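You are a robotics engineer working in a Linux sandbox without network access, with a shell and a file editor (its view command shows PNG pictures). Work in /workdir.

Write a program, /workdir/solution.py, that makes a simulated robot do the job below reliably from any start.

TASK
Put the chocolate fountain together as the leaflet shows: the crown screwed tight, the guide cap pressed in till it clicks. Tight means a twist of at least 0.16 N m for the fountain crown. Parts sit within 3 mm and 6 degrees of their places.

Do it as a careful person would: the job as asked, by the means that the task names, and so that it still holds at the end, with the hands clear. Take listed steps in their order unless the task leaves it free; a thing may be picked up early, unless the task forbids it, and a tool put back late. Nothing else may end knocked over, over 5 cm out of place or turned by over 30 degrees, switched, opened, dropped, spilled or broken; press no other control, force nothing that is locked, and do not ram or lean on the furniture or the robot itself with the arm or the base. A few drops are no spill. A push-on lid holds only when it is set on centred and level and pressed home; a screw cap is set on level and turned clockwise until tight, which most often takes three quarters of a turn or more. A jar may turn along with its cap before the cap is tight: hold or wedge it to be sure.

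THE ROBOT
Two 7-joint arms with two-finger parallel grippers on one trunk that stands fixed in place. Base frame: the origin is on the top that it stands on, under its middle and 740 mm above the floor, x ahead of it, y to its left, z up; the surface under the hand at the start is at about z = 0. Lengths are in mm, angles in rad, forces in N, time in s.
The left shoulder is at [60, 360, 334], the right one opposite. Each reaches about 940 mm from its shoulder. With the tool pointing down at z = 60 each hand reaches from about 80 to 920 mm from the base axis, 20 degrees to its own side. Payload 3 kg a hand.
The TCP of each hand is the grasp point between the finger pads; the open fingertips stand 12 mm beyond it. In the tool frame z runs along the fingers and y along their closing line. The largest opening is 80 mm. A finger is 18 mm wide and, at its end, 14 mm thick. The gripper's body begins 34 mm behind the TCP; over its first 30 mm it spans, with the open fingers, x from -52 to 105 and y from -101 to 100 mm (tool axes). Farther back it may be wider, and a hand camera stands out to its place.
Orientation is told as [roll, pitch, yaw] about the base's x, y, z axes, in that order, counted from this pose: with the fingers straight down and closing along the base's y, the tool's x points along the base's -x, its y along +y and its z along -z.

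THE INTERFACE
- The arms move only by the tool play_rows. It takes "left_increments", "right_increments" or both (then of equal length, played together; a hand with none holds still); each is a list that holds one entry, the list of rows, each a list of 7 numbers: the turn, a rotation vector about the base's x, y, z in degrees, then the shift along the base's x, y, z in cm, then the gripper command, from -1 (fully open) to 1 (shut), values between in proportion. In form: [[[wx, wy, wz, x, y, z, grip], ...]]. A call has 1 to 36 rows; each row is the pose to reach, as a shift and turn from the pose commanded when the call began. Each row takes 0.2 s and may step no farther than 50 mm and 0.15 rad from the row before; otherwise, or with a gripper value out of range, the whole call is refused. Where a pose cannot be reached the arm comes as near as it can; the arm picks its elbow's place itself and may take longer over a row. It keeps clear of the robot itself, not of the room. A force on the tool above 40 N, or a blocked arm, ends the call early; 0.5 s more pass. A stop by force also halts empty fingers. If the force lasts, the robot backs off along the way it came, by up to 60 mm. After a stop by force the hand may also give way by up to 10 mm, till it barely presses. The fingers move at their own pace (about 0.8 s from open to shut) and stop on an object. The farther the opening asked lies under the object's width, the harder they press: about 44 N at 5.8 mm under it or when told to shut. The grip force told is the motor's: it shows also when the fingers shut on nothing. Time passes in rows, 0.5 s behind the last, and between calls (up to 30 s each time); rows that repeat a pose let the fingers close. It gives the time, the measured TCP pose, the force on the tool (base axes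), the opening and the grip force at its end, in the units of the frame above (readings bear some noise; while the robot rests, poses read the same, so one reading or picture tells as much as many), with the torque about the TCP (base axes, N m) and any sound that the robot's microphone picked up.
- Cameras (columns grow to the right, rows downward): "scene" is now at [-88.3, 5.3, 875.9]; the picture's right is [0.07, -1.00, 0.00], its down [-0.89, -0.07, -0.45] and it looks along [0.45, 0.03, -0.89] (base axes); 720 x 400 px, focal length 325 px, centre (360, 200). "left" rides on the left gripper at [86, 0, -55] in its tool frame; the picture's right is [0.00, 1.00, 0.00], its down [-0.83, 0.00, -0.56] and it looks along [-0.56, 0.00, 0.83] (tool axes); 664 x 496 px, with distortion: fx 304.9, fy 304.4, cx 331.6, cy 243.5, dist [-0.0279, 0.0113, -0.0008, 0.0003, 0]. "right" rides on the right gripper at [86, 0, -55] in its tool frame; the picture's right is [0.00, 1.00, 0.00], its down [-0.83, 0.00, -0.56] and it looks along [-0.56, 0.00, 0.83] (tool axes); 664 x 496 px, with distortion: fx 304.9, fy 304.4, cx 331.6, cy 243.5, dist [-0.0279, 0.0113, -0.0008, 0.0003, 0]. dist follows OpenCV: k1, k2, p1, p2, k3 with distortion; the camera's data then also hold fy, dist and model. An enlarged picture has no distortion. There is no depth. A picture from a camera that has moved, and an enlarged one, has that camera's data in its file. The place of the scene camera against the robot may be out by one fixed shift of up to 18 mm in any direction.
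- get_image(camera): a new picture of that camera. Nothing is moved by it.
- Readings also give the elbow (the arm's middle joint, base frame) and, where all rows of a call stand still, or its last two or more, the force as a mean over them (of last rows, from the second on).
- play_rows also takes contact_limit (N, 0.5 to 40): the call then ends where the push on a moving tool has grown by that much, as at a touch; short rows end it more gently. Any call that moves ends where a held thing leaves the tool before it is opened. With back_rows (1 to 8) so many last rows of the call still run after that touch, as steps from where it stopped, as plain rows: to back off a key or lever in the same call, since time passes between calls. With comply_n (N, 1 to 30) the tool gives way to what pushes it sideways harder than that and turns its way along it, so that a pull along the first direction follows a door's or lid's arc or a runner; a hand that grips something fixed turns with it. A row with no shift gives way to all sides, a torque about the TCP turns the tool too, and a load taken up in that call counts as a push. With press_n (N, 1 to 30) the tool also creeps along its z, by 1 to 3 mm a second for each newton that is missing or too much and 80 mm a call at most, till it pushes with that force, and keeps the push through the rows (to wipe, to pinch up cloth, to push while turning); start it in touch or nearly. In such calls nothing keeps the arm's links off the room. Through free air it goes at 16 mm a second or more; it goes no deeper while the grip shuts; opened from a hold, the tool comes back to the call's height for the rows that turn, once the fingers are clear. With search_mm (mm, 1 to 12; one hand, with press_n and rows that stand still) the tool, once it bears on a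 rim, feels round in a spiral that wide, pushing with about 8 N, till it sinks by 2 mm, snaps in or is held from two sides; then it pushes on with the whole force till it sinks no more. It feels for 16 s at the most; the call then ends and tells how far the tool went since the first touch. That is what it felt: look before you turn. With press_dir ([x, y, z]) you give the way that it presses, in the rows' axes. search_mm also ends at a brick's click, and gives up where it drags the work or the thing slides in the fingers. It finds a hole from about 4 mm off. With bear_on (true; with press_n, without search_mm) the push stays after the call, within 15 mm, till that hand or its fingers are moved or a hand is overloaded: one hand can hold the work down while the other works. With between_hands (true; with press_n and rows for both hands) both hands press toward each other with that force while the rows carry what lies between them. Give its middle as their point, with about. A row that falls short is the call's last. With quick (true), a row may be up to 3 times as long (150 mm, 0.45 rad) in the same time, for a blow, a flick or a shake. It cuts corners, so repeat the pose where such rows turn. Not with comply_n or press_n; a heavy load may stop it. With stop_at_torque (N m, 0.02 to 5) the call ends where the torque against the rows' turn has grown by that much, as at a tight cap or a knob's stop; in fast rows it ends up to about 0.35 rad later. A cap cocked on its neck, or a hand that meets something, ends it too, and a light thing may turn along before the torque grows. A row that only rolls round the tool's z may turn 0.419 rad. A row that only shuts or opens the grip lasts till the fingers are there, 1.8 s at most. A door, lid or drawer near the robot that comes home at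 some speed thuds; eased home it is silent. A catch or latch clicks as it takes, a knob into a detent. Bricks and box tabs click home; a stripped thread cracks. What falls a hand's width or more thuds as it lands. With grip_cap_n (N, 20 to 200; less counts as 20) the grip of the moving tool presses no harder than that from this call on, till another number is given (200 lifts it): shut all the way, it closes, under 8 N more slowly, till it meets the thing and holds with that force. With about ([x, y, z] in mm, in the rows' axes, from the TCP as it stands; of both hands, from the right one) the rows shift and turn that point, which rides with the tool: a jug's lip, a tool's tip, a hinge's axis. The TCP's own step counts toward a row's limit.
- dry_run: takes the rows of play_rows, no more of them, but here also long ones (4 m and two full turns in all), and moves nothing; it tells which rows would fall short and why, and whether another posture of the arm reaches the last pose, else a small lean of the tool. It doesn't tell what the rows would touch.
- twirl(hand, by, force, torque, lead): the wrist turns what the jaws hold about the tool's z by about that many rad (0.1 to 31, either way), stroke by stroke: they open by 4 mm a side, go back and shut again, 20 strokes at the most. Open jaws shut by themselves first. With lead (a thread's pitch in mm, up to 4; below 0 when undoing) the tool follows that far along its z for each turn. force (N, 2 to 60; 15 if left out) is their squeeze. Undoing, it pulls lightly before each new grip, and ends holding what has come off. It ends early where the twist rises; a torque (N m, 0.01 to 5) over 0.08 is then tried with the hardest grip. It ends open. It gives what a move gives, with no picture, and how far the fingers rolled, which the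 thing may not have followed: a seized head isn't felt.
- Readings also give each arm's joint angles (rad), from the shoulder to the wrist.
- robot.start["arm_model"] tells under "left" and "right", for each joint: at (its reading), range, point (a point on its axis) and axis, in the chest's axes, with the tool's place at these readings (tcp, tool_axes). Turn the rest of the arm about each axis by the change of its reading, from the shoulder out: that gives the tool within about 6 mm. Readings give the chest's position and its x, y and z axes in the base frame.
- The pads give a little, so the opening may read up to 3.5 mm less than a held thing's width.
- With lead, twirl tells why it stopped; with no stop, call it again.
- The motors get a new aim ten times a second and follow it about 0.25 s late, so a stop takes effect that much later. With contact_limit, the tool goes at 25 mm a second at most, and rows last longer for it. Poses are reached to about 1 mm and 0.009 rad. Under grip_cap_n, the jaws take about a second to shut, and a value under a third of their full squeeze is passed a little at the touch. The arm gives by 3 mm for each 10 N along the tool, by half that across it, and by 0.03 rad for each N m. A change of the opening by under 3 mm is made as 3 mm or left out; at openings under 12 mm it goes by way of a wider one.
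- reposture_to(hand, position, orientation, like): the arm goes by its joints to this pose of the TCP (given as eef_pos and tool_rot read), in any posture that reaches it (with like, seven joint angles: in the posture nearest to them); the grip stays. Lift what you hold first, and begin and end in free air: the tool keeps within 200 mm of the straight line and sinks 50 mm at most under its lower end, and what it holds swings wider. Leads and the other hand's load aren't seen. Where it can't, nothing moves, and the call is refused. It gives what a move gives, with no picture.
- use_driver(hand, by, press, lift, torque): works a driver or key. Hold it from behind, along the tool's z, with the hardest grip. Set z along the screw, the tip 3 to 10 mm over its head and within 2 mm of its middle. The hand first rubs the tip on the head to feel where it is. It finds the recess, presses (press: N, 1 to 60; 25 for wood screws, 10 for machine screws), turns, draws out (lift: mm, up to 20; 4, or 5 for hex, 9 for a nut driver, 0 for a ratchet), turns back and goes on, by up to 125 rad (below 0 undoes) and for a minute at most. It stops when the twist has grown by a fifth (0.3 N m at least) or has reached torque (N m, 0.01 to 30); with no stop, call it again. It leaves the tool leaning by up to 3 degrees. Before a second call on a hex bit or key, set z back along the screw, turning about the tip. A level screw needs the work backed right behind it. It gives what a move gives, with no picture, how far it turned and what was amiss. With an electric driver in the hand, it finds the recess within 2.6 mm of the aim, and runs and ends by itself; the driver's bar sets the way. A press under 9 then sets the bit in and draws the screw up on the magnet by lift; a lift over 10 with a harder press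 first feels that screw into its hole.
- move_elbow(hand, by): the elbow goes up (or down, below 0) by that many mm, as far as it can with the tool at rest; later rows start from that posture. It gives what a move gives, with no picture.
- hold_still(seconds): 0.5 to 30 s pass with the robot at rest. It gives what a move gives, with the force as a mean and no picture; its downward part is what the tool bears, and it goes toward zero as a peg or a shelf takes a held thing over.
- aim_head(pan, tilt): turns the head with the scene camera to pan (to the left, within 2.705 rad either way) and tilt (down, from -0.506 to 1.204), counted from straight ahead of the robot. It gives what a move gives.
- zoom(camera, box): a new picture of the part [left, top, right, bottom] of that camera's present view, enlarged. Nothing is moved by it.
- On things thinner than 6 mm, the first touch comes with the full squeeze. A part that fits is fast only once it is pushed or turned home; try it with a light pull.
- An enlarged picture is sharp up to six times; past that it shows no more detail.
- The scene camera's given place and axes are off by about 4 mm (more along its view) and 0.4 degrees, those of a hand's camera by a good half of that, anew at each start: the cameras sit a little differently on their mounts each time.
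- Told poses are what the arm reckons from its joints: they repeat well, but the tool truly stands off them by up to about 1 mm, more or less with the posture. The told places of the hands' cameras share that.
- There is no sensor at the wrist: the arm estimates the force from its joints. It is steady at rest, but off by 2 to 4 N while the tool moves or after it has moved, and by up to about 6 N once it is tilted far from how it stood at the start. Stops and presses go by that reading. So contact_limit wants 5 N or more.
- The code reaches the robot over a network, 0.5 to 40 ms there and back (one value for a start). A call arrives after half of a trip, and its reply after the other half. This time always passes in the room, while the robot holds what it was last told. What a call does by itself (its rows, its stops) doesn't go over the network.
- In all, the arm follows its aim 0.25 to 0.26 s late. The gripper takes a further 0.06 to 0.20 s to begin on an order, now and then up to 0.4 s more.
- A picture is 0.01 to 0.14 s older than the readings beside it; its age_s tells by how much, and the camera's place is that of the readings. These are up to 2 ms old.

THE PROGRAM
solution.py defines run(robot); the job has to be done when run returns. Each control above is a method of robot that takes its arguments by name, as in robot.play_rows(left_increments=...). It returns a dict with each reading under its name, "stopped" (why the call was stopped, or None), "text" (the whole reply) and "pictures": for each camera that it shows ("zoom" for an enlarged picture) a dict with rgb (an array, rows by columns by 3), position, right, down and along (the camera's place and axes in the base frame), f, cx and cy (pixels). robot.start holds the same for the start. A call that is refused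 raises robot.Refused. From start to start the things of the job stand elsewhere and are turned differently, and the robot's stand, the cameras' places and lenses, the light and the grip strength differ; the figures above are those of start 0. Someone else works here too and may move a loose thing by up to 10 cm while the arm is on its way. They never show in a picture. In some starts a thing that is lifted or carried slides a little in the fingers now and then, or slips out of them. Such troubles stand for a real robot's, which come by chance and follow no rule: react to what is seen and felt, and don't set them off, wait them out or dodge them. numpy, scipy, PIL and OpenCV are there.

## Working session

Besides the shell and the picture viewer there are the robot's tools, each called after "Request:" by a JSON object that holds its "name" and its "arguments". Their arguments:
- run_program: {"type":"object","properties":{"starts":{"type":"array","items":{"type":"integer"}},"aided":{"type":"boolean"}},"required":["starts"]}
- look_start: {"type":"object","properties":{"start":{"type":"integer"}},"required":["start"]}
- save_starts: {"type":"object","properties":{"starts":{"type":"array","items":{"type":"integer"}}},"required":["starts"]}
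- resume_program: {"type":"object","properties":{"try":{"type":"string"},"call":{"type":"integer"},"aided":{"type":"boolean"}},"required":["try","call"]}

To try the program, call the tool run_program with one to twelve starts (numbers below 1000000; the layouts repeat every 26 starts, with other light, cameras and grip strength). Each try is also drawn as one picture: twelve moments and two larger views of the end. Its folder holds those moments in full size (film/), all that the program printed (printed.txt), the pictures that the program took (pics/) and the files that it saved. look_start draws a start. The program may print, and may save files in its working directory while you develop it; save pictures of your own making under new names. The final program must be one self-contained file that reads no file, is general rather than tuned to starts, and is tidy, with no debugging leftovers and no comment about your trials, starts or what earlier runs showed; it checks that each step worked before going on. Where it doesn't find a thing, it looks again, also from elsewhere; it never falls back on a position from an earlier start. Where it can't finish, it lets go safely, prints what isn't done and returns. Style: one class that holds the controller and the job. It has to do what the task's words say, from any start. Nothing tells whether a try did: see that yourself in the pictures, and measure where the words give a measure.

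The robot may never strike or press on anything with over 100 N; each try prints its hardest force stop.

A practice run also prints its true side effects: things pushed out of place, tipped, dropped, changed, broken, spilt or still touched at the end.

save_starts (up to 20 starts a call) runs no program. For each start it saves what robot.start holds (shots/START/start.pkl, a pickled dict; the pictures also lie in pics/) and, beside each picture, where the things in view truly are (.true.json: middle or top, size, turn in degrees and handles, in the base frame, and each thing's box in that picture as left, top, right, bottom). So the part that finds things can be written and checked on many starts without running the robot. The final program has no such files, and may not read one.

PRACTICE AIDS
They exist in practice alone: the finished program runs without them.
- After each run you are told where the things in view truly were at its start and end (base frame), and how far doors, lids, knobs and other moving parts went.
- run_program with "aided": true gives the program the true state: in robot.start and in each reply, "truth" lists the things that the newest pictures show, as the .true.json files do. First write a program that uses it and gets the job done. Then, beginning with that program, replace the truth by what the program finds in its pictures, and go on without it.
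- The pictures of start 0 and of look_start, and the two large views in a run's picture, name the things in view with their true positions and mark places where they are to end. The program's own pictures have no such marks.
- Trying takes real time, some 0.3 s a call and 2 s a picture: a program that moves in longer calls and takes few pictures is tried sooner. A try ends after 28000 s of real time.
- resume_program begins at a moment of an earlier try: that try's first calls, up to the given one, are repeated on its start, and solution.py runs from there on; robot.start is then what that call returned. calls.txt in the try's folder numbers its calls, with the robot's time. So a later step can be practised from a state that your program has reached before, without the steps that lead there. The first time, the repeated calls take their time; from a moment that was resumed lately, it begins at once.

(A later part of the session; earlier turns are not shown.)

```bash
cd /workdir; cat src/d_vision.py; cat dev/mock.py; cat tmp/why.py
```

```text
# ---------------------------------------------------------------- seeing
# A view is a picture with its camera and the solids that may hide things in it. Things in it that are
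# accounted for are blanked out: known ones altogether, traced ones along their edges.

EDGE_FLOOR = 3.0
ANY_WAY_UP = (5, 5, 0.2, 0.5)  # the doubt about a fallen part


def view_of(picture):
    return Record(rgb=np.float32(picture["rgb"]), eye=np.array(picture["position"], float), focal=picture["f"],
                  axes=np.column_stack([picture["right"], picture["down"], picture["along"]]),
                  centre=np.array([picture["cx"], picture["cy"]]) - 0.5, solids=[], known=[], traced=[], fields={},
                  blurred={})


def hidden(shape, points, eye):
    """Which points (in the shape's frame) the shape hides from the eye."""
    ray = eye - points
    (r0, z0, r1, z1), (nr, nz) = shape.faces.T, shape.normals.T
    level = nr * r0 + nz * z0 - nz * points[:, 2:]
    slope = nz * ray[:, 2:]
    pp, pr, rr = ((a[:, :2] * b[:, :2]).sum(1, keepdims=True) for a, b in ((points, points), (points, ray), (ray, ray)))
    a, b, c = nr ** 2 * rr - slope ** 2, nr ** 2 * pr + level * slope, nr ** 2 * pp - level ** 2
    root = np.sqrt(np.maximum(b * b - a * c, 0))
    t = (np.stack([root, -root]) - b) / np.where(abs(a) < 1e-9, 1e-9, a)
    r = np.sqrt(np.maximum(pp + 2 * pr * t + rr * t * t, 0)) - r0
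    z = points[:, 2:] + ray[:, 2:] * t - z0
    share = (r * (r1 - r0) + z * (z1 - z0)) / ((r1 - r0) ** 2 + (z1 - z0) ** 2)
    behind = ((t > 0) & (t < 1) & (share >= 0) & (share <= 1) & (abs(nr * r + nz * z) < 0.01)).any((0, 2))
    if shape.flight:
        radius, _, foot, top, pitch, thickness = shape.flight
        x, y, z = (points + unit(ray) * np.arange(1, 40, 1.2)[:, None, None]).T
        under = (top - z + np.arctan2(y, x) * pitch / (2 * np.pi)) % pitch
        behind |= ((np.hypot(x, y) < radius) & (under < thickness) & (z + under > foot) & (z + under < top)).any(1)
    return behind


def flanks(shape, eye):
    """Edge samples where the line of sight grazes the turned faces."""
    rows = [np.zeros((0, 13))]
    for (r0, z0, r1, z1), (nr, nz) in zip(shape.faces, shape.normals):
        cosine = (r0 - nz * (eye[2] - z0) / nr) / (np.hypot(*eye[:2]) + 1e-6) if nr > 0.01 else 2
        if abs(cosine) < 1:
            for out in round_about_z(heading(eye) + np.arccos(cosine) * np.array([1, -1]))[0]:
                normal, toward = nr * out + nz * Z, 0.01 * unit(eye - r0 * out - z0 * Z)
                rows.append(straight_edge(r0 * out + z0 * Z, r1 * out + z1 * Z, normal + toward, normal - toward))
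    return np.vstack(rows)


def project(view, points):
    local = (points - view.eye) @ view.axes
    return local[..., :2] / np.maximum(local[..., 2:], 1) * view.focal + view.centre


def in_picture(view, pixels, margin=4):
    return ((pixels > margin) & (pixels < np.array(view.rgb.shape[1::-1]) - 1 - margin)).all(-1)


def outline(view, shape, where, count, cropped=True):
    """About so many visible edge samples of a shape: points, pixels, outward normals, weights."""
    eye = apply(np.linalg.inv(where), view.eye)
    rows = np.vstack([shape.edges, flanks(shape, eye)])
    first, second = (((eye - rows[:, :3]) * rows[:, k:k + 3]).sum(1) > 0 for k in (6, 9))
    rows = np.column_stack([rows, first != second])[(first != second) | (first & (rows[:, 12] > 0))]
    if cropped:
        rows = rows[in_picture(view, project(view, apply(where, rows[:, :3])))]
    rows = rows[np.unique(np.linspace(0, len(rows), 2 * count, endpoint=False).astype(int))] if len(rows) else rows
    lifted = rows[:, :3] + 0.2 * unit(rows[:, 6:9] + rows[:, 9:12])
    free = ~hidden(shape, lifted, eye)
    for solid, at in view.solids if cropped else []:
        inverse = np.linalg.inv(at)
        free[free] = ~hidden(solid, apply(inverse @ where, lifted[free]), apply(inverse, view.eye))
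    rows, lifted = rows[free], lifted[free]
    points, rim = apply(where, rows[:, :3]), rows[:, 13] > 0
    if shape.black:
        rim[rim] = ~hidden(shape, lifted[rim], 2 * lifted[rim] - eye)
    pixels = project(view, points)
    normals = unit(project(view, apply(where, rows[:, :3] + 0.1 * rows[:, 3:6])) - pixels)[:, ::-1] * (1, -1)
    normals *= np.where(((project(view, apply(where, lifted)) - pixels) * normals).sum(1) < 0, -1, 1)[:, None]
    inner = shape.creases * (0.4 if shape.black and not cropped else 1)
    return Record(points=points, pixels=pixels, normals=normals, rim=rim, weights=np.where(rim, 1.0, inner))


def edge_field(view, shrink):
    """Per pixel of a reduced picture: twice the direction across the edge there, as a complex number."""
    shrink = max(1, int(round(shrink)))
    key = (shrink, len(view.known))
    if key not in view.fields:
        size = np.array(view.rgb.shape[1::-1]) // shrink
        small = cv2.resize(view.rgb[:size[1] * shrink, :size[0] * shrink], tuple(size), interpolation=cv2.INTER_AREA)
        small = cv2.GaussianBlur(small, (0, 0), 0.7)
        dx, dy = (cv2.Sobel(small, cv2.CV_32F, *order, scale=1 / 8) for order in ((1, 0), (0, 1)))
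        xx, yy, xy = ((a * b).sum(2) for a, b in ((dx, dx), (dy, dy), (dx, dy)))
        field = (xx - yy + 2j * xy) / (xx + yy + EDGE_FLOOR ** 2)
        mask = np.zeros(field.shape, np.uint8)
        for shape, where in view.known:
            pixels = project(view, apply(where, shape.edges[:, :3]))
            cv2.fillConvexPoly(mask, cv2.convexHull(np.int32((pixels + 0.5) / shrink)), 1)
        for shape, where in view.traced:
            columns, rows = np.int32(outline(view, shape, where, 3000).pixels / shrink).T
            mask[np.minimum(rows, size[1] - 1), np.minimum(columns, size[0] - 1)] = 1
        field[cv2.dilate(mask, np.ones((3, 3))) > 0] = 0
        view.fields[key] = np.pad(field[1:-1, 1:-1], 1).astype(np.complex64)
    return view.fields[key], shrink


def scan(view, shape, where, shifts, step, count=70, cropped=True):
    """How well (-1 to 1) the outline matches the picture for each shift of a pose."""
    seen = outline(view, shape, where, count, cropped)
    if len(seen.points) < 10:
        return np.zeros(len(shifts))
    field, shrink = edge_field(view, 0.6 * step * view.focal / np.linalg.norm(seen.points.mean(0) - view.eye))
    points, shifts = (np.float32(p @ view.axes) for p in (seen.points - view.eye, shifts))
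    scale = np.float32(view.focal / shrink) / np.maximum(points[:, 2] + shifts[:, 2:], 1)
    column, row = (np.clip((points[:, k] + shifts[:, k:k + 1]) * scale + np.float32((view.centre[k] + 0.5) / shrink),
                           0, field.shape[1 - k] - 1).astype(np.int32) for k in (0, 1))
    wanted = np.complex64((seen.normals @ (1, -1j)) ** 2 * seen.weights / seen.weights.sum())
    return (field.ravel()[row * field.shape[1] + column] @ wanted).real


def nearest_edges(view, seen, reach):
    """For each sample: how many pixels along its normal the likeliest edge lies, and how clear it is."""
    blur = 1 if reach < 8 else 2 if reach < 20 else 3
    if blur not in view.blurred:
        view.blurred[blur] = cv2.GaussianBlur(view.rgb, (0, 0), 0.7 * blur)
    stride = 0.5 * blur
    offsets = np.arange(-int(reach / stride) - 2, int(reach / stride) + 3) * stride
    sideways = np.array([-3, -1, 1, 3])[:, None, None, None] * (seen.normals[:, None, ::-1] * (1, -1))
    spots = np.float32(seen.pixels[:, None] + offsets[:, None] * seen.normals[:, None] + sideways)
    colours = cv2.remap(view.blurred[blur], spots.reshape(-1, len(offsets), 2), None, cv2.INTER_CUBIC,
                        borderMode=cv2.BORDER_REPLICATE).reshape(4, -1, len(offsets), 3).mean(0)
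    contrast = np.linalg.norm(colours[:, 2:] - colours[:, :-2], axis=2)
    before, peak, after = contrast[:, :-2], contrast[:, 1:-1], contrast[:, 2:]
    bend = np.maximum(2 * peak - before - after, 1e-6)
    offsets = offsets[2:-2] + stride * np.clip((after - before) / bend / 2, -1, 1)
    clear = (peak >= before) * (peak > after) * peak ** 2 / (peak ** 2 + EDGE_FLOOR ** 2)
    best = np.argmax(clear * peak ** 0.3 * np.exp(-(offsets / reach) ** 2), axis=1)[:, None]
    return np.take_along_axis(offsets, best, 1)[:, 0], np.take_along_axis(clear, best, 1)[:, 0]


def refine(views, shape, where, doubt, reach=2.0):
    """Pulls a pose onto the edges. The doubt of the start is (sideways, height, tilt, yaw)."""
    start, pivot = where, (0, 0, shape.height / 2)
    stiffness = np.diag(np.array(doubt, float)[[0, 0, 1, 2, 2, 3]] ** -2)
    for width in np.geomspace(reach, 0.3, 6).repeat(2):
        centre, axes = apply(where, pivot), where[:3, :3]
        normal = stiffness.copy()
        pull = stiffness @ np.hstack([(apply(start, pivot) - centre) @ axes, turn_between(where, start) @ axes])
        hits = total = 0
        for view in views:
            seen = outline(view, shape, where, 220)
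            if len(seen.points) < 10:
                continue
            local = (seen.points - view.eye) @ view.axes
            pixel = np.median(local[:, 2]) / view.focal
            offsets, clear = nearest_edges(view, seen, max(2.0, 1.5 * width / pixel))
            slant = -(seen.normals * local[:, :2]).sum(1, keepdims=True) / local[:, 2:]
            across = np.hstack([seen.normals, slant]) @ view.axes.T * (view.focal * pixel / local[:, 2:])
            rates = np.hstack([across @ axes, np.cross(seen.points - centre, across) @ axes])
            errors, spread = offsets * pixel, max(0.5 * width, 0.8 * pixel)
            weights = seen.weights * clear / (1 + (errors / spread) ** 2) ** 2 * 40 / seen.weights.sum() / spread ** 2
            normal += rates.T @ (rates * weights[:, None])
            pull += rates.T @ (errors * weights)
            hits += seen.weights @ (clear * (abs(errors) < max(0.3, 1.2 * pixel)))
            total += seen.weights.sum()
        step = np.linalg.solve(normal, pull)
        where = moved(where, axes @ step[:3], axes @ step[3:], centre)
    return Record(pose=where, match=hits / max(total, 30))


def off_centre(view, point):
    """0 in the middle of the picture, 1 at its border."""
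    return np.max(abs(2 * project(view, point) / view.rgb.shape[1::-1] - 1))


def looks_black(view, shape, where):
    """Whether the picture is much darker just inside the outline than just outside it."""
    seen = outline(view, shape, where, 60)
    pixels = seen.pixels[seen.rim]
    across = 1.5 * view.focal / np.linalg.norm(where[:3, 3] - view.eye) * seen.normals[seen.rim]
    if len(pixels) < 10:
        return False
    inside, outside = (cv2.remap(view.rgb, np.float32(pixels + side * across)[None], None, cv2.INTER_LINEAR).mean(2)
                       for side in (-1, 1.5))
    return np.percentile(inside, 65) < 0.5 * np.percentile(outside, 75)


def search(views, shape, guesses, shifts, doubt, cropped=True):
    """The best fit among all the shifts of all the guessed poses."""
    step, peaks, fits = np.linalg.norm(shifts[1] - shifts[0]), [], []
    for guess in guesses:
        view = min(views, key=lambda view: off_centre(view, middle(shape, guess)))
        scores = scan(view, shape, guess, shifts, step, cropped=cropped)
        peaks.append((scores.max(), moved(guess, shifts[scores.argmax()]), view))
    for score, where, view in sorted(peaks, key=lambda peak: -peak[0])[:8 + min(len(peaks) // 7, 16)]:
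        fit = refine([view], shape, where, doubt, max(0.5, 1.2 * step))
        wrong_colour = not cropped and looks_black(view, shape, fit.pose) != shape.black
        fits.append(Record(pose=fit.pose, match=fit.match, quality=(fit.match + score) / 2 - 0.2 * wrong_colour))
    return max(fits, key=lambda fit: fit.quality)


def measure(views, shape, guesses, shifts, doubt):
    """The exact pose of a shape in close views. The last view is the one that shows its key."""
    fit = search(views[:1], shape, guesses, shifts, doubt)
    if shape.keyed:
        turns = [fit.pose @ pose(turn=Z * yaw) for yaw in np.radians(np.arange(-45, 45, 5))]
        fit = search(views[-1:], shape, turns, grid(0.6, 0.3), (0.5, 0.5, 0.003, 0.1))
    return refine(views, shape, fit.pose, doubt, 0.6)


def levelled(views, shape, where):
    """A measured pose, made exactly upright if it is nearly so."""
    if angle(where[:3, 2], Z) > 0.04:
        return where
    level = moved(where, turn=swing(where[:3, 2], Z), about=middle(shape, where))
    return refine(views, shape, level, (1, 1, 1e-4, 0.1), 0.8).pose


def attitude(views, shape, guesses):
    """The exact pose of a part that may lie any way up, in close views from two sides."""
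    fits = []
    for first, second in (views, views[::-1]):
        where = search([first], shape, guesses, grid(14, 2), ANY_WAY_UP).pose
        for size in (0.06,) if slender(shape) else (0.3, 0.12):
            turns = size * grid(1, 1, *where[:3, :2].T)
            jiggled = [moved(where, turn=turn, about=middle(shape, where)) for turn in turns]
            where = search([first], shape, spun(shape, jiggled), grid(5, 1), ANY_WAY_UP).pose
        sight = np.arange(-20, 21)[:, None] * unit(middle(shape, where) - first.eye)
        where = moved(where, sight[scan(second, shape, where, sight, 1.5).argmax()])
        fits.append(refine(views, shape, where, ANY_WAY_UP))
    return max(fits, key=lambda fit: fit.match)


def spun(shape, poses, ways=8):
    """The poses; those of the auger turned about its axis in several ways, as each looks different."""
    yaws = np.arange(ways if shape.flight else 1) * 2 * np.pi / ways
    return [where @ pose(turn=Z * yaw) for where in poses for yaw in yaws]


def upright(shape, places):
    """Poses of a part that stands on the board at one of these places."""
    return spun(shape, [pose((x, y, BOARD_TOP)) for x, y, *_ in places])


def leaning(shape, places):
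    """Poses of a low part that has one side on the board's edge and the other on the table."""
    spans = np.unique(np.maximum(shape.radius * np.array([1.1, 1.6]), 2 * BOARD_TOP))
    return [pose((x, y, BOARD_TOP * shape.radius / span), axis * np.arcsin(BOARD_TOP / span))
            for x, y, *_ in places for span in spans for axis in round_about_z(np.arange(8) * np.pi / 4)[0]
            if not slender(shape)]


def fallen(shape, places, fountain=None):
    """Poses of a part that has come down at one of these places, or there on the fountain."""
    tilts = (0, 30, 55, 80, 105, 135, 180) if shape is not SPACER else (0, 30, 60, 90)
    if slender(shape):
        tilts = (0, 78, 92, 104) if fountain else (92,)
    poses = []
    for tilt in np.radians(tilts):
        count = 1 + int((63 if slender(shape) else 14) * np.sin(tilt))
        for axis in round_about_z(np.arange(count) * 2 * np.pi / count)[0]:
            for place in places:
                where = pose(place, axis * tilt) @ pose(-Z * shape.height / 2)
                points, ground = skeleton(shape, where), place[2]
                if fountain:
                    ring = np.linalg.norm(points[:, :2] - fountain.pose[:2, 3], axis=1) / RADII[1]
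                    relief = fountain.shape.relief.take(ring.astype(int), mode="clip")
                    ground = np.maximum(ground, fountain.pose[2, 3] + relief)
                poses.append(moved(where, Z * (ground - points[:, 2]).max()))
    return spun(shape, poses, 3)


# kinematic stand-in: checks row limits, reach, clearance, sim time on all layouts.  usage: mock.py [fall] layouts
import pickle,sys,json,glob,time
exec(''.join(open(f'/workdir/src/{n}.py').read() for n in ('a_geometry','b_shapes','c_parts','d_vision','e_job')))
FALL='fall' in sys.argv; MOVE='move' in sys.argv; FAILS=[]
def truth(s):
    T={}
    for f in glob.glob(f'/workdir/shots/{s%26}/pics/*.true.json'):
        for t in json.load(open(f))['things']: T[(t['name'],tuple(t['centre']))]=t
    return list(T.values())
class Fake:
    class Refused(Exception): pass
    def __init__(s,n): s.start=pickle.load(open(f'/workdir/shots/{n}/start.pkl','rb')); s.t=0; s.worst=(99,''); s.strain=(0,''); s.calls=0; s.dry=0; s.chk=0
    def dry_run(s,**k):
        s.dry+=1; assert len(list(k.values())[0][0])<=36; return {'text':'every row is in reach'}
    def play_rows(s,contact_limit=None,press_n=None,stop_at_torque=None,**k):
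        c0=time.process_time()
        b=s.b; (key,(rows,)),=k.items(); h=b.arm.name; assert key.startswith(h) and len(rows)<=36; rows=rows[:1] if stop_at_torque else rows
        T0=last=b.tool(); s.calls+=1; s.t+=0.5+0.2*len(rows)
        for r in rows:
            T=moved(T0,np.array(r[3:6])*10,np.radians(r[:3])); w=turn_between(last,T); d=np.linalg.norm((T-last)[:3,3])
            assert d<=50 and (np.linalg.norm(w)<=0.15 or (d<1e-6 and np.linalg.norm(w)<0.419)),(d,w)
            st=strain(b.arm,T); s.strain=max(s.strain,(round(st,1),b.parts[0].shape.name if b.parts else '',h,tuple(T[:3,3].round())))
            if b.fountain.pose is not None and b.parts and np.linalg.norm((T-b.fountain.pose)[:2,3])>35:
                body=np.vstack([HAND,skeleton(b.held.shape,b.hold)]) if b.held and skeleton(b.held.shape,T@b.hold)[:,2].min()>25 and not contact_limit and d>12 else HAND
                s.worst=min(s.worst,(round(b.room(b.arm,T,b.gap(),getattr(b,'target',b.parts[0]),body)),b.parts[0].shape.name,h,tuple(T[:3,3].round())))
            last=T
        if press_n and len(rows)==5 and not getattr(b,'spinning',0): last=moved(last,-3*b.fountain.pose[:3,2])
        if press_n and len(rows)>10 and b.parts[0].shape is CROWN: last=moved(last,-min(1.56,max(0,b.height_of(last)-237))*b.fountain.pose[:3,2])
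        gap=(1-rows[-1][6])*40
        if gap==0 and b.parts: gap=(b.held or getattr(b,'target',b.parts[0])).width
        R=Rotation.from_matrix(last[:3,:3]@DOWN[:3,:3].T).as_euler('xyz'); s.chk+=time.process_time()-c0
        return {'stopped':None,'text':'heard: snap',h+'_eef_pos':last[:3,3],h+'_tool_rot':R,h+'_finger_gap':gap,h+'_force':[0,0,0]}
class Mock(FountainBuilder):
    def survey(s):
        for s.arm in s.arms: s.park()
        T=truth(s.n); B=[t for t in T if 'board' in t['name']][0]; s.board=pose((*B['centre'][:2],12),Z*np.radians(B['yaw']))
        L=[t for t in T if 'leaflet' in t['name']]
        s.fixtures=[(LEAFLET,pose((*L[0]['centre'][:2],0),Z*np.radians(L[0]['yaw'])) if L else s.board@pose((0,280,-12)))]
        for th in [s.fountain]+s.parts:
            t=[t for t in T if th.shape.name in t['name'] and t['size'][0]<200][0]; T.remove(t)
            u=apply(np.linalg.inv(s.board),t['centre']); out=s.board[:3,:3]@(X*np.sign(u[0]) if abs(u[0])-390>abs(u[1])-150 else Y*np.sign(u[1]))
            P=pose(t['centre'],np.cross(Z,out)*np.radians(t['tilt']))@pose(-Z*th.shape.height/2,Z*np.radians(t['yaw']))
            if t['tilt']<2: P[2,3]=12
            th.pose,th.seen=P,True
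        if FALL: s.fixtures.append((PEG,s.parts[1].pose))
    def install(s,part):
        if MOVE and not hasattr(part,'fell') and part.shape is not AUGER:
            part.fell=True; sh=part.shape
            for _ in range(500):
                p=part.pose[:3,3]+round_about_z(rng.uniform(0,7,1))[0][0]*rng.uniform(50,100)
                ring=s.grounded(p+sh.radius*round_about_z(np.arange(8)*0.785)[0])[:,2]
                if s.from_things(p[None]*(1,1,0),part)[0]>sh.radius+8 and ring.min()==ring.max() and s.from_trunk(p[None])[0]>sh.radius+20: part.pose=pose(s.grounded(p[None])[0]); break
        if FALL and not hasattr(part,'fell'):
            part.fell=True; sh=part.shape; inpan=rng.random()<0.3 and len(s.parts)>5
            for _ in range(200):
                p=s.fountain.pose[:3,3]+round_about_z(rng.uniform(0,7,1))[0][0]*(rng.uniform(30,45) if inpan else rng.uniform(90,250))
                if inpan or s.from_things(p[None],part)[0]>bulk(sh)+3 and s.grounded(p[None])[0,2]>0: break
            G=fallen(sh,s.grounded(p[None]),s.fountain if inpan else None); want={'drive coupling':(80,),'spacer':(90,),'crown':(80,180),'guide cap':(105,180)}.get(sh.name,(92,) if slender(sh) else (105,) if not inpan else (30,))
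            G=[g for g in G if min(abs(np.degrees(angle(g[:3,2],Z))-w) for w in want)<1]
            part.pose=G[rng.integers(len(G))]; s.log.append('\n   %s%s T%.0f:'%(sh.name,' PAN'*inpan,np.degrees(angle(part.pose[:3,2],Z))))
        try: FountainBuilder.install(s,part)
        except RuntimeError as e:
            if not (FALL or MOVE): raise
            s.log.append(part.shape.name)
            s.log.append('FAILED '+str(e)[:12]+' at %s r%.0f free %.0f'%(middle(part.shape,part.pose).round(),np.linalg.norm((middle(part.shape,part.pose)-s.fountain.pose[:3,3])[:2]),s.from_things(middle(part.shape,part.pose)[None],part)[0])); FAILS.append(pickle.dumps((s.n,[p.pose for p in s.parts],s.fountain.pose))); s.held=None; s.back_off()
    def look(s,*a,**k): s.pics+=1
    def take_stock(s,*a): pass
    def inspect(s,t,*a,**k): s.pics+=1; t.exact=True; return 1
    def examine(s,t,g,e):
        s.turn_to(g[:3,3]); p=middle(t.shape,g)
        for roll in (0.9,-0.9): s.travel(s.viewpoint(p,p[2]+bulk(t.shape)+70,0,roll),80)
        return True
    def inspect_hold(s): s.pics+=1; return True
    def inspect_top(s,located): s.pics+=1; return True
    def calibrate(s):
        FountainBuilder.calibrate(s); s.arm.lens_error=np.zeros(3)
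    def close_ups(s,part,where,slack): s.pics+=1; s.ret=where if part.shape is not CROWN or s.cr else moved(where,6*Z); s.cr|=part.shape is CROWN; return s
    def take(s,part):
        s.target=part; FountainBuilder.take(s,part); s.log.append('WAY'*(part is not s.parts[0])+s.arm.name[0].upper()+'*'*int(abs(s.hold[1,2])>0.1)+('%.0f'%(10*angle(s.hold[:3,2],-Z)) if angle(s.hold[:3,2],-Z)>0.1 else '')+('!%.0f'%r if (r:=s.room(s.arm,moved(s.tool(),-40*Z),part.width+18))<14 else ''))
    def set_aside(s):
        p=s.held; FountainBuilder.set_aside(s); tilt=angle(p.pose[:3,2],Z); s.log.append('>'+str(p.pose[:2,3].round().astype(int))+('t%.1f'%tilt if tilt>0.05 else ''))
        if tilt<0.8: p.pose=pose((*p.pose[:2,3],12))
        else:
            G=fallen(p.shape,s.grounded(middle(p.shape,p.pose)[None])); G=[g for g in G if 1.3<angle(g[:3,2],Z)<1.9]; p.pose=min(G,key=lambda g:angle(g[:3,2],p.pose[:3,2]))
def measure(b,*a): return Record(pose=b.ret,match=1)
for n in [int(a) for a in sys.argv[1:] if a.isdigit()]:
    rng=np.random.default_rng(n); N=n; n%=26; c0=time.process_time()
    f=Fake(n); b=Mock(f); f.b=b; b.n=n; b.pics=0; b.log=[]; b.cr=False; b.width=0
    import io,contextlib; o=io.StringIO()
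    with contextlib.redirect_stdout(o): b.run()
    print(N,'t%.0f cpu%.0f dry%d'%(f.t,time.process_time()-c0-f.chk,f.dry),' '.join(b.log),'| room',*f.worst[:3],[int(x) for x in f.worst[3]],'| strain',*f.strain[:3],[int(x) for x in f.strain[3]],'' if 'together' in o.getvalue() and 'again' not in o.getvalue() else o.getvalue()[:300],flush=True)
import sys
src=open('/workdir/dev/mock.py').read()
src=src.replace("    def look(s,*a,**k)","""    def plan_grasp(s,part,arms):
        s.rec=[]; p=FountainBuilder.plan_grasp(s,part,arms)
        if p.cost>=BARRED and len(arms)==2 and part.exact:
            print('WHY',part.shape.name,middle(part.shape,part.pose).round(),'axis',part.pose[:3,2].round(2),'base',s.fountain.pose[:2,3].round(),file=sys.stderr)
            for opts,op in s.rec:
                L=[]
                for c,arm,t in opts:
                    if c<BARRED and strain(arm,t)<2.4:
                        body=apply(t,HAND); fing=apply(t,fingers(op))
                        L.append((round(s.room(arm,t,op,part),1),arm.name[0],'tilt %.2f'%angle(t[:3,2],-Z),'floor %.0f'%(body[:,2].min()-12),[(sh.name[:6],round(distance(sh,w,body).min()),round(distance(sh,w,fing).min())) for sh,w in s.solids(part) if min(distance(sh,w,body).min(),distance(sh,w,fing).min())<5]))
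                print('  ',len(opts),len(L),sorted(L,key=lambda x:-x[0])[:2],file=sys.stderr)
        return p
    def easiest(s,o,op,but=None):
        getattr(s,'rec',[]).append((o,op)); return FountainBuilder.easiest(s,o,op,but)
    def look(s,*a,**k)""")
exec(src)
```

```bash
cd /workdir; grep -h FAILED tmp/f0.txt tmp/f1.txt | cut -c1-260
```

```text
   small tier T105: small tier FAILED no hand can  at [367.  83.  42.] r134 free 54 
   drive coupling T80: drive coupling FAILED no hand can  at [378.  19.  24.] r109 free 29 
   spacer T90: spacer FAILED no hand can  at [ 390. -164.   31.] r108 free 28 
   middle tier T105: middle tier FAILED no hand can  at [601. -55.  53.] r160 free 80 
   spacer T90: spacer FAILED no hand can  at [ 380. -117.   31.] r116 free 36 
   drive coupling PAN T80: drive coupling FAILED no hand can  at [440. -74.  84.] r38 free 12 
   small tier T105: small tier FAILED no hand can  at [ 371. -171.   42.] r153 free 73 
   auger T92: auger FAILED no hand can  at [637.  43.  24.] r160 free 80 
   spacer T90: spacer FAILED no hand can  at [377. -25.  31.] r118 free 38 
   guide cap T105: guide cap FAILED no hand can  at [372.  -7.  25.] r125 free 45 | room 8 riser tube left [574, -62, 121] | strain 1.5 small tier left [404, 160, 165] 
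   drive coupling T80: drive coupling FAILED no hand can  at [595.  13.  24.] r98 free 18 
   large tier T105: large tier FAILED no hand can  at [ 588. -152.   64.] r163 free 83 
   drive coupling PAN T80: drive coupling FAILED no hand can  at [481. -56.  83.] r36 free 11 
   riser tube T92: R16 >[ 566 -315]t1.6 R15 >[ 570 -315]t1.6 R15 >[ 570 -315]t1.6 R15 >[ 570 -315]t1.6 R15 >[ 570 -315]t1.6 R15 >[ 570 -315]t1.6 riser tube FAILED the riser tu at [ 557. -242.   34.] r219 free 112 
   large tier T105: large tier FAILED no hand can  at [633.  64.  64.] r159 free 79 
   large tier T105: large tier FAILED no hand can  at [ 402. -137.   64.] r148 free 68 
   small tier T105: small tier FAILED no hand can  at [639.   6.  42.] r144 free 64 
   auger T92: R20!13 >[ 486 -145]t1.6 R20!12 >[ 482 -147]t1.6 R20 >[ 482 -148]t1.6 R20 >[ 482 -148]t1.6 R20 >[ 482 -148]t1.6 R20 >[ 482 -148]t1.6 auger FAILED the auger do at [ 517. -203.   24.] r159 free 74 
   drive coupling T80: drive coupling FAILED no hand can  at [536. -11.  24.] r105 free 25 
   drive coupling PAN T80: drive coupling FAILED no hand can  at [422. -22.  84.] r43 free 12 
   spacer T90: spacer FAILED no hand can  at [ 345. -118.   31.] r143 free 37 
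   auger T92: R16 >[ 575 -254]t1.6 R18 >[ 571 -245]t1.6 R18 >[ 571 -245]t1.6 R18 >[ 571 -245]t1.6 R18 >[ 571 -245]t1.6 R18 >[ 571 -245]t1.6 auger FAILED the auger do at [ 514. -275.   24.] r266 free 89 
   large tier T105: large tier FAILED no hand can  at [551. 128.  63.] r144 free 64 
   middle tier T105: middle tier FAILED no hand can  at [382. -72.  53.] r140 free 60 
   drive coupling T80: drive coupling FAILED no hand can  at [ 376. -181.   23.] r112 free 32 
   riser tube PAN T92: riser tube FAILED no hand can  at [ 499. -125.  100.] r34 free 22 
   middle tier T105: middle tier FAILED no hand can  at [395. 122.  53.] r141 free 61 
   drive coupling T80: WAYR R >[414 199] L20!5 >[522 176]t1.2 L20 >[523 200]t1.2 L15 >[522 200]t1.0 L15 >[522 200]t1.0 L15 >[522 200]t1.0 drive coupling FAILED the drive co at [518. 196.  24.] r160 free 76 
   small tier T105: small tier FAILED no hand can  at [369.  95.  42.] r136 free 56 
   auger T92: auger FAILED no hand can  at [641. -78.  24.] r163 free 83 
   middle tier T105: middle tier FAILED no hand can  at [379.  60.  53.] r135 free 55 
   small tier T105: small tier FAILED no hand can  at [606.  47.  42.] r132 free 52 
   guide cap T105: guide cap FAILED no hand can  at [357. -62.  25.] r140 free 51 | room 8 guide cap right [357, -62, 161] | strain 1.3 drive coupling left [393, 123, 72] 
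   auger T92: R18!11 >[ 561 -266]t1.6 R18 >[ 564 -265]t1.6 R18 >[ 564 -265]t1.6 R18 >[ 564 -265]t1.6 R18 >[ 564 -265]t1.6 R18 >[ 564 -265]t1.6 auger FAILED the auger do at [ 541. -205.   24.] r180 free 87 
   middle tier T105: middle tier FAILED no hand can  at [297. -57.  53.] r147 free 67 
   drive coupling T80: L13!1 >[503 246]t0.8 L13 >[503 246]t0.8 L12 >[503 246]t0.8 L13 >[503 246]t0.8 L12 >[503 246]t0.8 L13 >[503 246]t0.8 drive coupling FAILED the drive co at [508. 247.  23.] r366 free 62 
   auger T92: R16 >[ 604 -226]t1.6 R16 >[ 604 -234]t1.6 R15 >[ 604 -235]t1.6 R15 >[ 604 -235]t1.6 R15 >[ 604 -235]t1.6 R15 >[ 604 -235]t1.6 auger FAILED the auger do at [ 539. -231.   24.] r155 free 74 
   large tier T105: large tier FAILED no hand can  at [589. -85.  63.] r151 free 71 
   drive coupling T80: drive coupling FAILED no hand can  at [ 360. -226.   24.] r153 free 35 
   middle tier T105: middle tier FAILED no hand can  at [586.  46.  53.] r159 free 79 
```

```bash
cd /workdir; cat dev/debug.py; cat dev/x7.py; cat dev/x6.py; cat dev/sub.py; cat dev/resume.py
```

```text
import time as _time, json as _json
_Base=FountainBuilder
_print=print; _LOG=open('log.txt','w')
def print(*a):
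    _print(*a,file=_LOG,flush=True)
    if str(a[0]).startswith(('Trying','Stopped','The f','END','While','COAX','!!')): _print(*a)
def _f(v,n=1): return '['+' '.join(('%.'+str(n)+'f')%x for x in v)+']'
class FountainBuilder(_Base):
    def __init__(s,robot):
        s.n=0; s.T={}; s.t0=_time.time(); s.views=[]; s.fits=[]
        _Base.__init__(s,robot)
    def call(s,name,**k):
        r=_Base.call(s,name,**k); s.n+=1
        if name=='play_rows' and r[s.arm.name+'_elbow'][2]<400: print('   LOW ELBOW #%d'%s.n,s.arm.name,r[s.arm.name+'_elbow'],r[s.arm.name+'_eef_pos'])
        if 'short' in r['text'] and name!='dry_run': print('   SHORT #%d'%s.n,[l[:200] for l in r['text'].split('\n') if 'short' in l])
        if r.get('stopped') and 'grew' not in r['stopped'] and 'as much as was asked' not in r['stopped'] or 'thud' in r['text']: print('!! #%d'%s.n,(r['stopped'] or 'thud')[:160])
        if name=='reposture_to': print('   REPOSTURE #%d'%s.n,s.arm.name,r[s.arm.name+'_joint angles'])
        if r.get('truth'):
            s.lastT=r['truth']
        extra=[l for l in r['text'].split('\n') if l.startswith('heard')]
        if name=='play_rows' and (r['stopped'] or extra or ('press_n' in k and len(list(k.values())[0][0])>6)):
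            h=s.arm.name; print('   #%d'%s.n,{a:b for a,b in k.items() if 'incr' not in a},'pos',r[h+'_eef_pos'],'F',r[h+'_force'],'T',r[h+'_wrist_torque'],'gap',r[h+'_finger_gap'],('touch' if 'as much as was asked' in (r['stopped'] or '') else (r['stopped'] or '')[:200]),extra)
        return r
    def look(s,*a,**k):
        v=_Base.look(s,*a,**k); v.n=s.n; s.views.append(v); s.views=s.views[-4:]; return v
    def vs(s,tag,shape,where,height=None):
        key=shape.name.split()[-1] if 'tier' not in shape.name else shape.name
        if key=='fountain': key='base'; shape=BASE
        c=apply(where,Z*shape.height/2); out='%s #%d t%.0f %s %s tilt %.1f yaw %.1f m%s'%(tag,s.n,s.readings['time'],key,_f(where[:3,3]),np.degrees(angle(where[:3,2],Z)),np.degrees(heading(where[:3,0])),_f(_M[-1:],2))
        L=[t for t in getattr(s,'lastT',[]) if key in t['name']]
        if L:
            t=min(L,key=lambda t:np.linalg.norm(c-t['centre'])); out+='  ERR %s tilt %.1f'%(_f(c-t['centre']),t['tilt'])
            if shape is BASE: out+=' TOP %s'%[_f((apply(where,Z*(t['centre'][2]-12))-t['centre'])[:2]) for t in s.lastT if 'tube' in t['name'] and np.linalg.norm((c-t['centre'])[:2])<30]
            if shape.keyed: out+=' yaw %.1f'%wrap(np.degrees(heading(where[:3,0]))-t['yaw']-(180 if shape.flight else 0),360 if shape.flight else 90)
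        print(out)
    def take_stock(s,views,places,enough):
        _Base.take_stock(s,views,places,enough)
        print('stock #%d'%s.n,' '.join('%s%s%s'%(t.shape.name.split()[0 if 'tier' in t.shape.name else -1][:4],_f(t.pose[:2,3],0) if t.pose is not None else '',('' if t.seen else '?')+('T%.0f'%np.degrees(angle(t.pose[:3,2],Z)) if t.pose is not None and t.pose[2,2]<0.998 else '')) for t in [s.fountain]+s.parts),'real %.0f'%(_time.time()-s.t0))
    def examine(s,part,guess,enough):
        r=_Base.examine(s,part,guess,enough); s.vs('!! examine %s at %s ->'%(r,_f(middle(part.shape,guess),0)),part.shape,_A[-1]); return r
    def in_the_way(s,part):
        r=_Base.in_the_way(s,part); print('!! in the way of',part.shape.name,':',r.shape.name); return r
    def set_aside(s):
        print('!! set aside #%d'%s.n,s.held.shape.name,'lean %.2f'%angle(s.hold[:3,2],-Z)); _Base.set_aside(s)
    def reaches(s,arm,tool):
        r=_Base.reaches(s,arm,tool); print('   reaches',arm.name,_f(tool[:3,3],0),_f(tool[:3,2],2),'roll %.1f'%roll_of(arm,tool),r); return r
    def inspect(s,thing,*a,**k):
        try: return _Base.inspect(s,thing,*a,**k)
        finally: s.vs('inspect',thing.shape,thing.pose)
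    def inspect_hold(s):
        before=s.hold; n=len(_M)
        try: return _Base.inspect_hold(s)
        finally: print('   matches',_f(_M[n:],2)); _M.append(max(_M[n:]+[0])); s.vs('hold',s.held.shape,s.tool()@s.hold); print('    in hand',_f(s.hold[:3,3]),'was',_f(before[:3,3]),'axis',_f(np.degrees(s.hold[:2,2])),'gap',s.gap())
    def inspect_top(s,located):
        n=len(_M)
        try: return _Base.inspect_top(s,located)
        finally: print('   matches',_f(_M[n:],2)); _M.append(_M[n] if len(_M)>n else 0); s.vs('top',s.fountain.shape,s.fountain.pose)
    def inspect_seat(s,part):
        try: _Base.inspect_seat(s,part)
        finally:
            s.vs('seat %.1f'%s.rise(part),part.shape,part.pose)
            y={t['name']:t['yaw'] for t in getattr(s,'lastT',[])}
            if 'fountain crown' in y and 'riser tube' in y and part.shape is CROWN: print('   crown rel yaw %.0f'%((y['fountain crown']-y['riser tube'])%360))
    def calibrate(s):
        _Base.calibrate(s); print('lens error',s.arm.name,_f(s.arm.lens_error,2))
    def plan_grasp(s,part,arms):
        p=_Base.plan_grasp(s,part,arms); h,t=p.arm,p.tool
        if len(arms)==1: print('grasp',h.name,'cost %.1f'%p.cost,'tool tilt %.2f'%angle(t[:3,2],-Z),'roll %.1f'%roll_of(h,t),'lean %.2f'%angle(-t[:3,2],part.pose[:3,2]),'room %.0f'%s.room(h,t,part.width+18,part),'strain %.1f'%strain(h,t),'elbow',s.readings[h.name+'_elbow'],'q',_f(s.readings[h.name+'_joint angles'],1))
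        return p
    def wring(s,*a,**k):
        r=_Base.wring(s,*a,**k); print('   wring',_f(a),k,'->',_f(r)); return r
    def coax(s,goal):
        print('COAX at %.1f above goal'%(s.height_of(s.tool())-s.height_of(goal))); r=_Base.coax(s,goal); print('   left %.1f'%r); return r
    def release(s,up):
        print('release #%d at %.1f over seat'%(s.n,s.height_of(s.tool()@s.hold)-s.held.seat),'tilt %.2f'%angle((s.tool()@s.hold)[:3,2],Z),'F',s.readings[s.arm.name+'_force']); _Base.release(s,up)
    def run(s):
        try: _Base.run(s)
        finally: print('END #%d t%.0f real %.0f'%(s.n,s.readings['time'],_time.time()-s.t0))
_M=[0]; _measure=measure
def measure(*a):
    r=_measure(*a); _M.append(r.match); return r
_A=[None]; _attitude=attitude
def attitude(*a):
    r=_attitude(*a); _M.append(r.match); _A.append(r.pose); return r
_search=search
def search(views,shape,guesses,shifts,doubt,cropped=True):
    r=_search(views,shape,guesses,shifts,doubt,cropped)
    if doubt is ANY_WAY_UP and not cropped: print('   rummage',shape.name,len(guesses),'q %.2f'%r.quality,_f(middle(shape,r.pose),0),'tilt %.0f'%np.degrees(angle(r.pose[:3,2],Z)))
    return r

# scratch: faults put in on purpose, to try the drive check and unnoticed slides
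MODES={'A':(442,-70),'B':(501,-14),'C':(466,-115),'D':(493,38)}
class Faults(FountainBuilder):
    def mode(s):
        if not hasattr(s,'_mode'):
            s._mode=min(MODES,key=lambda m:apart(s.fountain.pose[:3,3],(*MODES[m],0))); print('!! mode',s._mode)
        return s._mode
    def steal(s,count,lay):
        keep=(list(s.parts),list(s.fitted),s.fountain.shape)
        for k in range(count):
            part=s.fitted.pop(); s.parts.insert(0,part); s.fountain.shape=BASE
            for p in s.fitted: s.fountain.shape=stacked(s.fountain.shape,p.shape,p.seat)
            old=part.pose; s.take(part)
            if lay:
                if k: goal=moved(s.tool(),s.board[:3,0]*40-Z*25)
                else:
                    ring=s.fountain.pose[:3,3]+150*round_about_z(np.arange(24)*np.pi/12)[0]; ring=ring[s.grounded(ring)[:,2]>0]
                    spot=ring[np.argmax(np.minimum(s.from_things(ring),s.from_things(ring+150*Z)/2))]
                    goal=moved(s.tool(),(*(spot-s.tool()[:3,3])[:2],-90),s.tool()[:3,1]*0.25)
                s.travel(goal); s.held=None; s.set_opening(60); s.back_off()
            else: s.set_aside()
            part.was=old
        for p in keep[1]: p.pose=getattr(p,'was',p.pose)
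        s.parts,s.fitted,s.fountain.shape=keep; print('!! stolen',count)
    def install(s,part):
        m=s.mode()
        if part.shape is TUBE and not hasattr(s,'done') and m in 'ABC':
            s.done=True; s.steal(2 if m=='C' else 1,m!='B')
        if part.shape is SPACER and m in 'ABC': raise KeyError('enough')
        FountainBuilder.install(s,part)
    def check_drive(s,view,foot):
        if s.mode()=='B' and len(s.fitted)==2 and not hasattr(s,'blind'): s.blind=True; return
        FountainBuilder.check_drive(s,view,foot)
    def take(s,part):
        slide=s.mode() in 'DA' and not hasattr(part,'slid') and part.shape is not CAP and (s.mode()=='D' or part.shape is not COUPLING)
        part.slid=0
        if not slide: return FountainBuilder.take(s,part)
        d=0.125*part.shape.height; part.grip+=d
        try: FountainBuilder.take(s,part)
        finally: part.grip-=d
        if s.held is part: s.hold=s.hold@pose(Z*d); part.slid=d; print('!! slid',part.shape.name,d)
    def inspect_hold(s):
        r=FountainBuilder.inspect_hold(s); part=s.held
        if s.mode()=='D' and getattr(part,'slid',0): s.hold=s.hold@pose(Z*part.slid); part.slid=0
        return r
def run(robot): Faults(robot).run()

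# scratch: the whole job, with some parts let go of in mid-carry
class Drops(FountainBuilder):
    P=0.3; SEED=0
    def aim(s,part,above):
        if not hasattr(s,'rng'): s.rng=np.random.default_rng(s.SEED+int(abs(s.robot.start['left_eef_pos'][0])*10))
        if not hasattr(part,'tested'): part.tested=True; s.inject=s.rng.random()<s.P
        FountainBuilder.aim(s,part,above)
    def move(s,way,step=45):
        if not (getattr(s,'inject',0) and s.held): return FountainBuilder.move(s,way,step)
        s.inject=False; poses=[s.tool()]
        for g in way:
            last=poses[-1]; sh,tu=(g-last)[:3,3],turn_between(last,g); n=1+int(max(np.linalg.norm(sh)/45,np.linalg.norm(tu)/0.14))
            poses+=[moved(last,sh*x,tu*x) for x in np.arange(1,n+1)/n]
        poses=poses[:35]; at=int(s.rng.uniform(0.25,0.95)*len(poses)); o=poses[0]; poses=(poses+poses[-1:]*2)[:at+4]
        rows=[[*np.degrees(turn_between(o,w)),*(w-o)[:3,3]/10,1 if i<at else -1] for i,w in enumerate(poses[1:37])]
        s.call('play_rows',**{s.arm.name+'_increments':[np.array(rows).tolist()]}); s.arm.opening=80
        print('!! DROP #%d'%s.n,s.held.shape.name,'row %d'%at,'from',_f(poses[at+1][:3,3],0),'base',_f(s.fountain.pose[:2,3],0))
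        s.lose_part()
def run(robot): Drops(robot).run()
def sub(name, old, new, count=1):
    path={'a':'src/a_geometry.py','b':'src/b_shapes.py','c':'src/c_parts.py','d':'src/d_vision.py','e':'src/e_job.py'}.get(name,name)
    path='/workdir/'+path
    s=open(path).read(); assert s.count(old)>=1,(path,old); open(path,'w').write(s.replace(old,new,count))

import pickle as _p
class Resumed(FountainBuilder):
    def __init__(s,robot,arm,fountain,nparts,lens_error,mount=None):
        s.robot,s.readings,s.lens=robot,dict(robot.start),{}
        s.n=0; s.T={}; s.t0=_time.time(); s.views=[]; s.fits=[]
        s.arms=[Record(name=n,side=d,opening=80,lens_error=np.array(lens_error[n]),shoulder=np.array([60,360*d,334.])) for n,d in(('left',1),('right',-1))]
        for s.arm in s.arms: s.learn_lens(s.arm.name,s.call('get_image',camera=s.arm.name),s.tool())
        s.arm=s.arms[arm=='right']
        s.fountain=Record(shape=BASE,pose=fountain,seen=True)
        s.parts=[Record(shape=shape,pose=None,seen=False,grip=grip,width=width,seat=seat,play=play) for shape,grip,width,seat,play in STEPS]
        for _ in range(nparts):
            p=s.parts.pop(0); s.fountain.shape=stacked(s.fountain.shape,p.shape,p.seat)
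        s.column=[(MAST,pose())]+[(PEDESTAL,pose(a.shoulder*(1,1,0))) for a in s.arms]
        s.fixtures,s.board,s.held,s.hold=[],pose((505,-30,12),Z*np.pi/2),None,None
    def tr(s,tag,names=('crown','tube','small')):
        r=s.call('zoom',camera=s.arm.name,box=[100,150,564,496]); h=s.arm.name
        T={n:t for t in r.get('truth',[]) for n in names if n in t['name']}
        rel=' rel %.0f'%((T['crown']['yaw']-T['tube']['yaw'])%360) if 'crown' in T and 'tube' in T else ''
        print('%s #%d'%(tag,s.n),_f(s.readings[h+'_eef_pos']),'F',_f(s.readings[h+'_force']),'T',_f(s.readings[h+'_wrist_torque'],2),'gap',s.gap(),' '.join('%s%s y%.0f t%.0f'%(n[:2],_f(t['centre'],0),t['yaw'],t['tilt']) for n,t in T.items())+rel)
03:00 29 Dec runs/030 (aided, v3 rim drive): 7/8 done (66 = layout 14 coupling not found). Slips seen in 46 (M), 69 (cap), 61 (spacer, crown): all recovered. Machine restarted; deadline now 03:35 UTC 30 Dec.
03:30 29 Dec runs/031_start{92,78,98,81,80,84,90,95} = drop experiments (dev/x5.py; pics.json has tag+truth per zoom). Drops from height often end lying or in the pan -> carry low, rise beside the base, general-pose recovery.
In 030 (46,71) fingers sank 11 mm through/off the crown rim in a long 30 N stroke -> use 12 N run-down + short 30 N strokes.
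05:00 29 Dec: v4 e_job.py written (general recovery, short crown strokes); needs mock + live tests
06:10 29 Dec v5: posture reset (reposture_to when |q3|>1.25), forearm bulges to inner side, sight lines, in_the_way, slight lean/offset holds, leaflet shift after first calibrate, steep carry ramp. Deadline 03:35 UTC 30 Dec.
```

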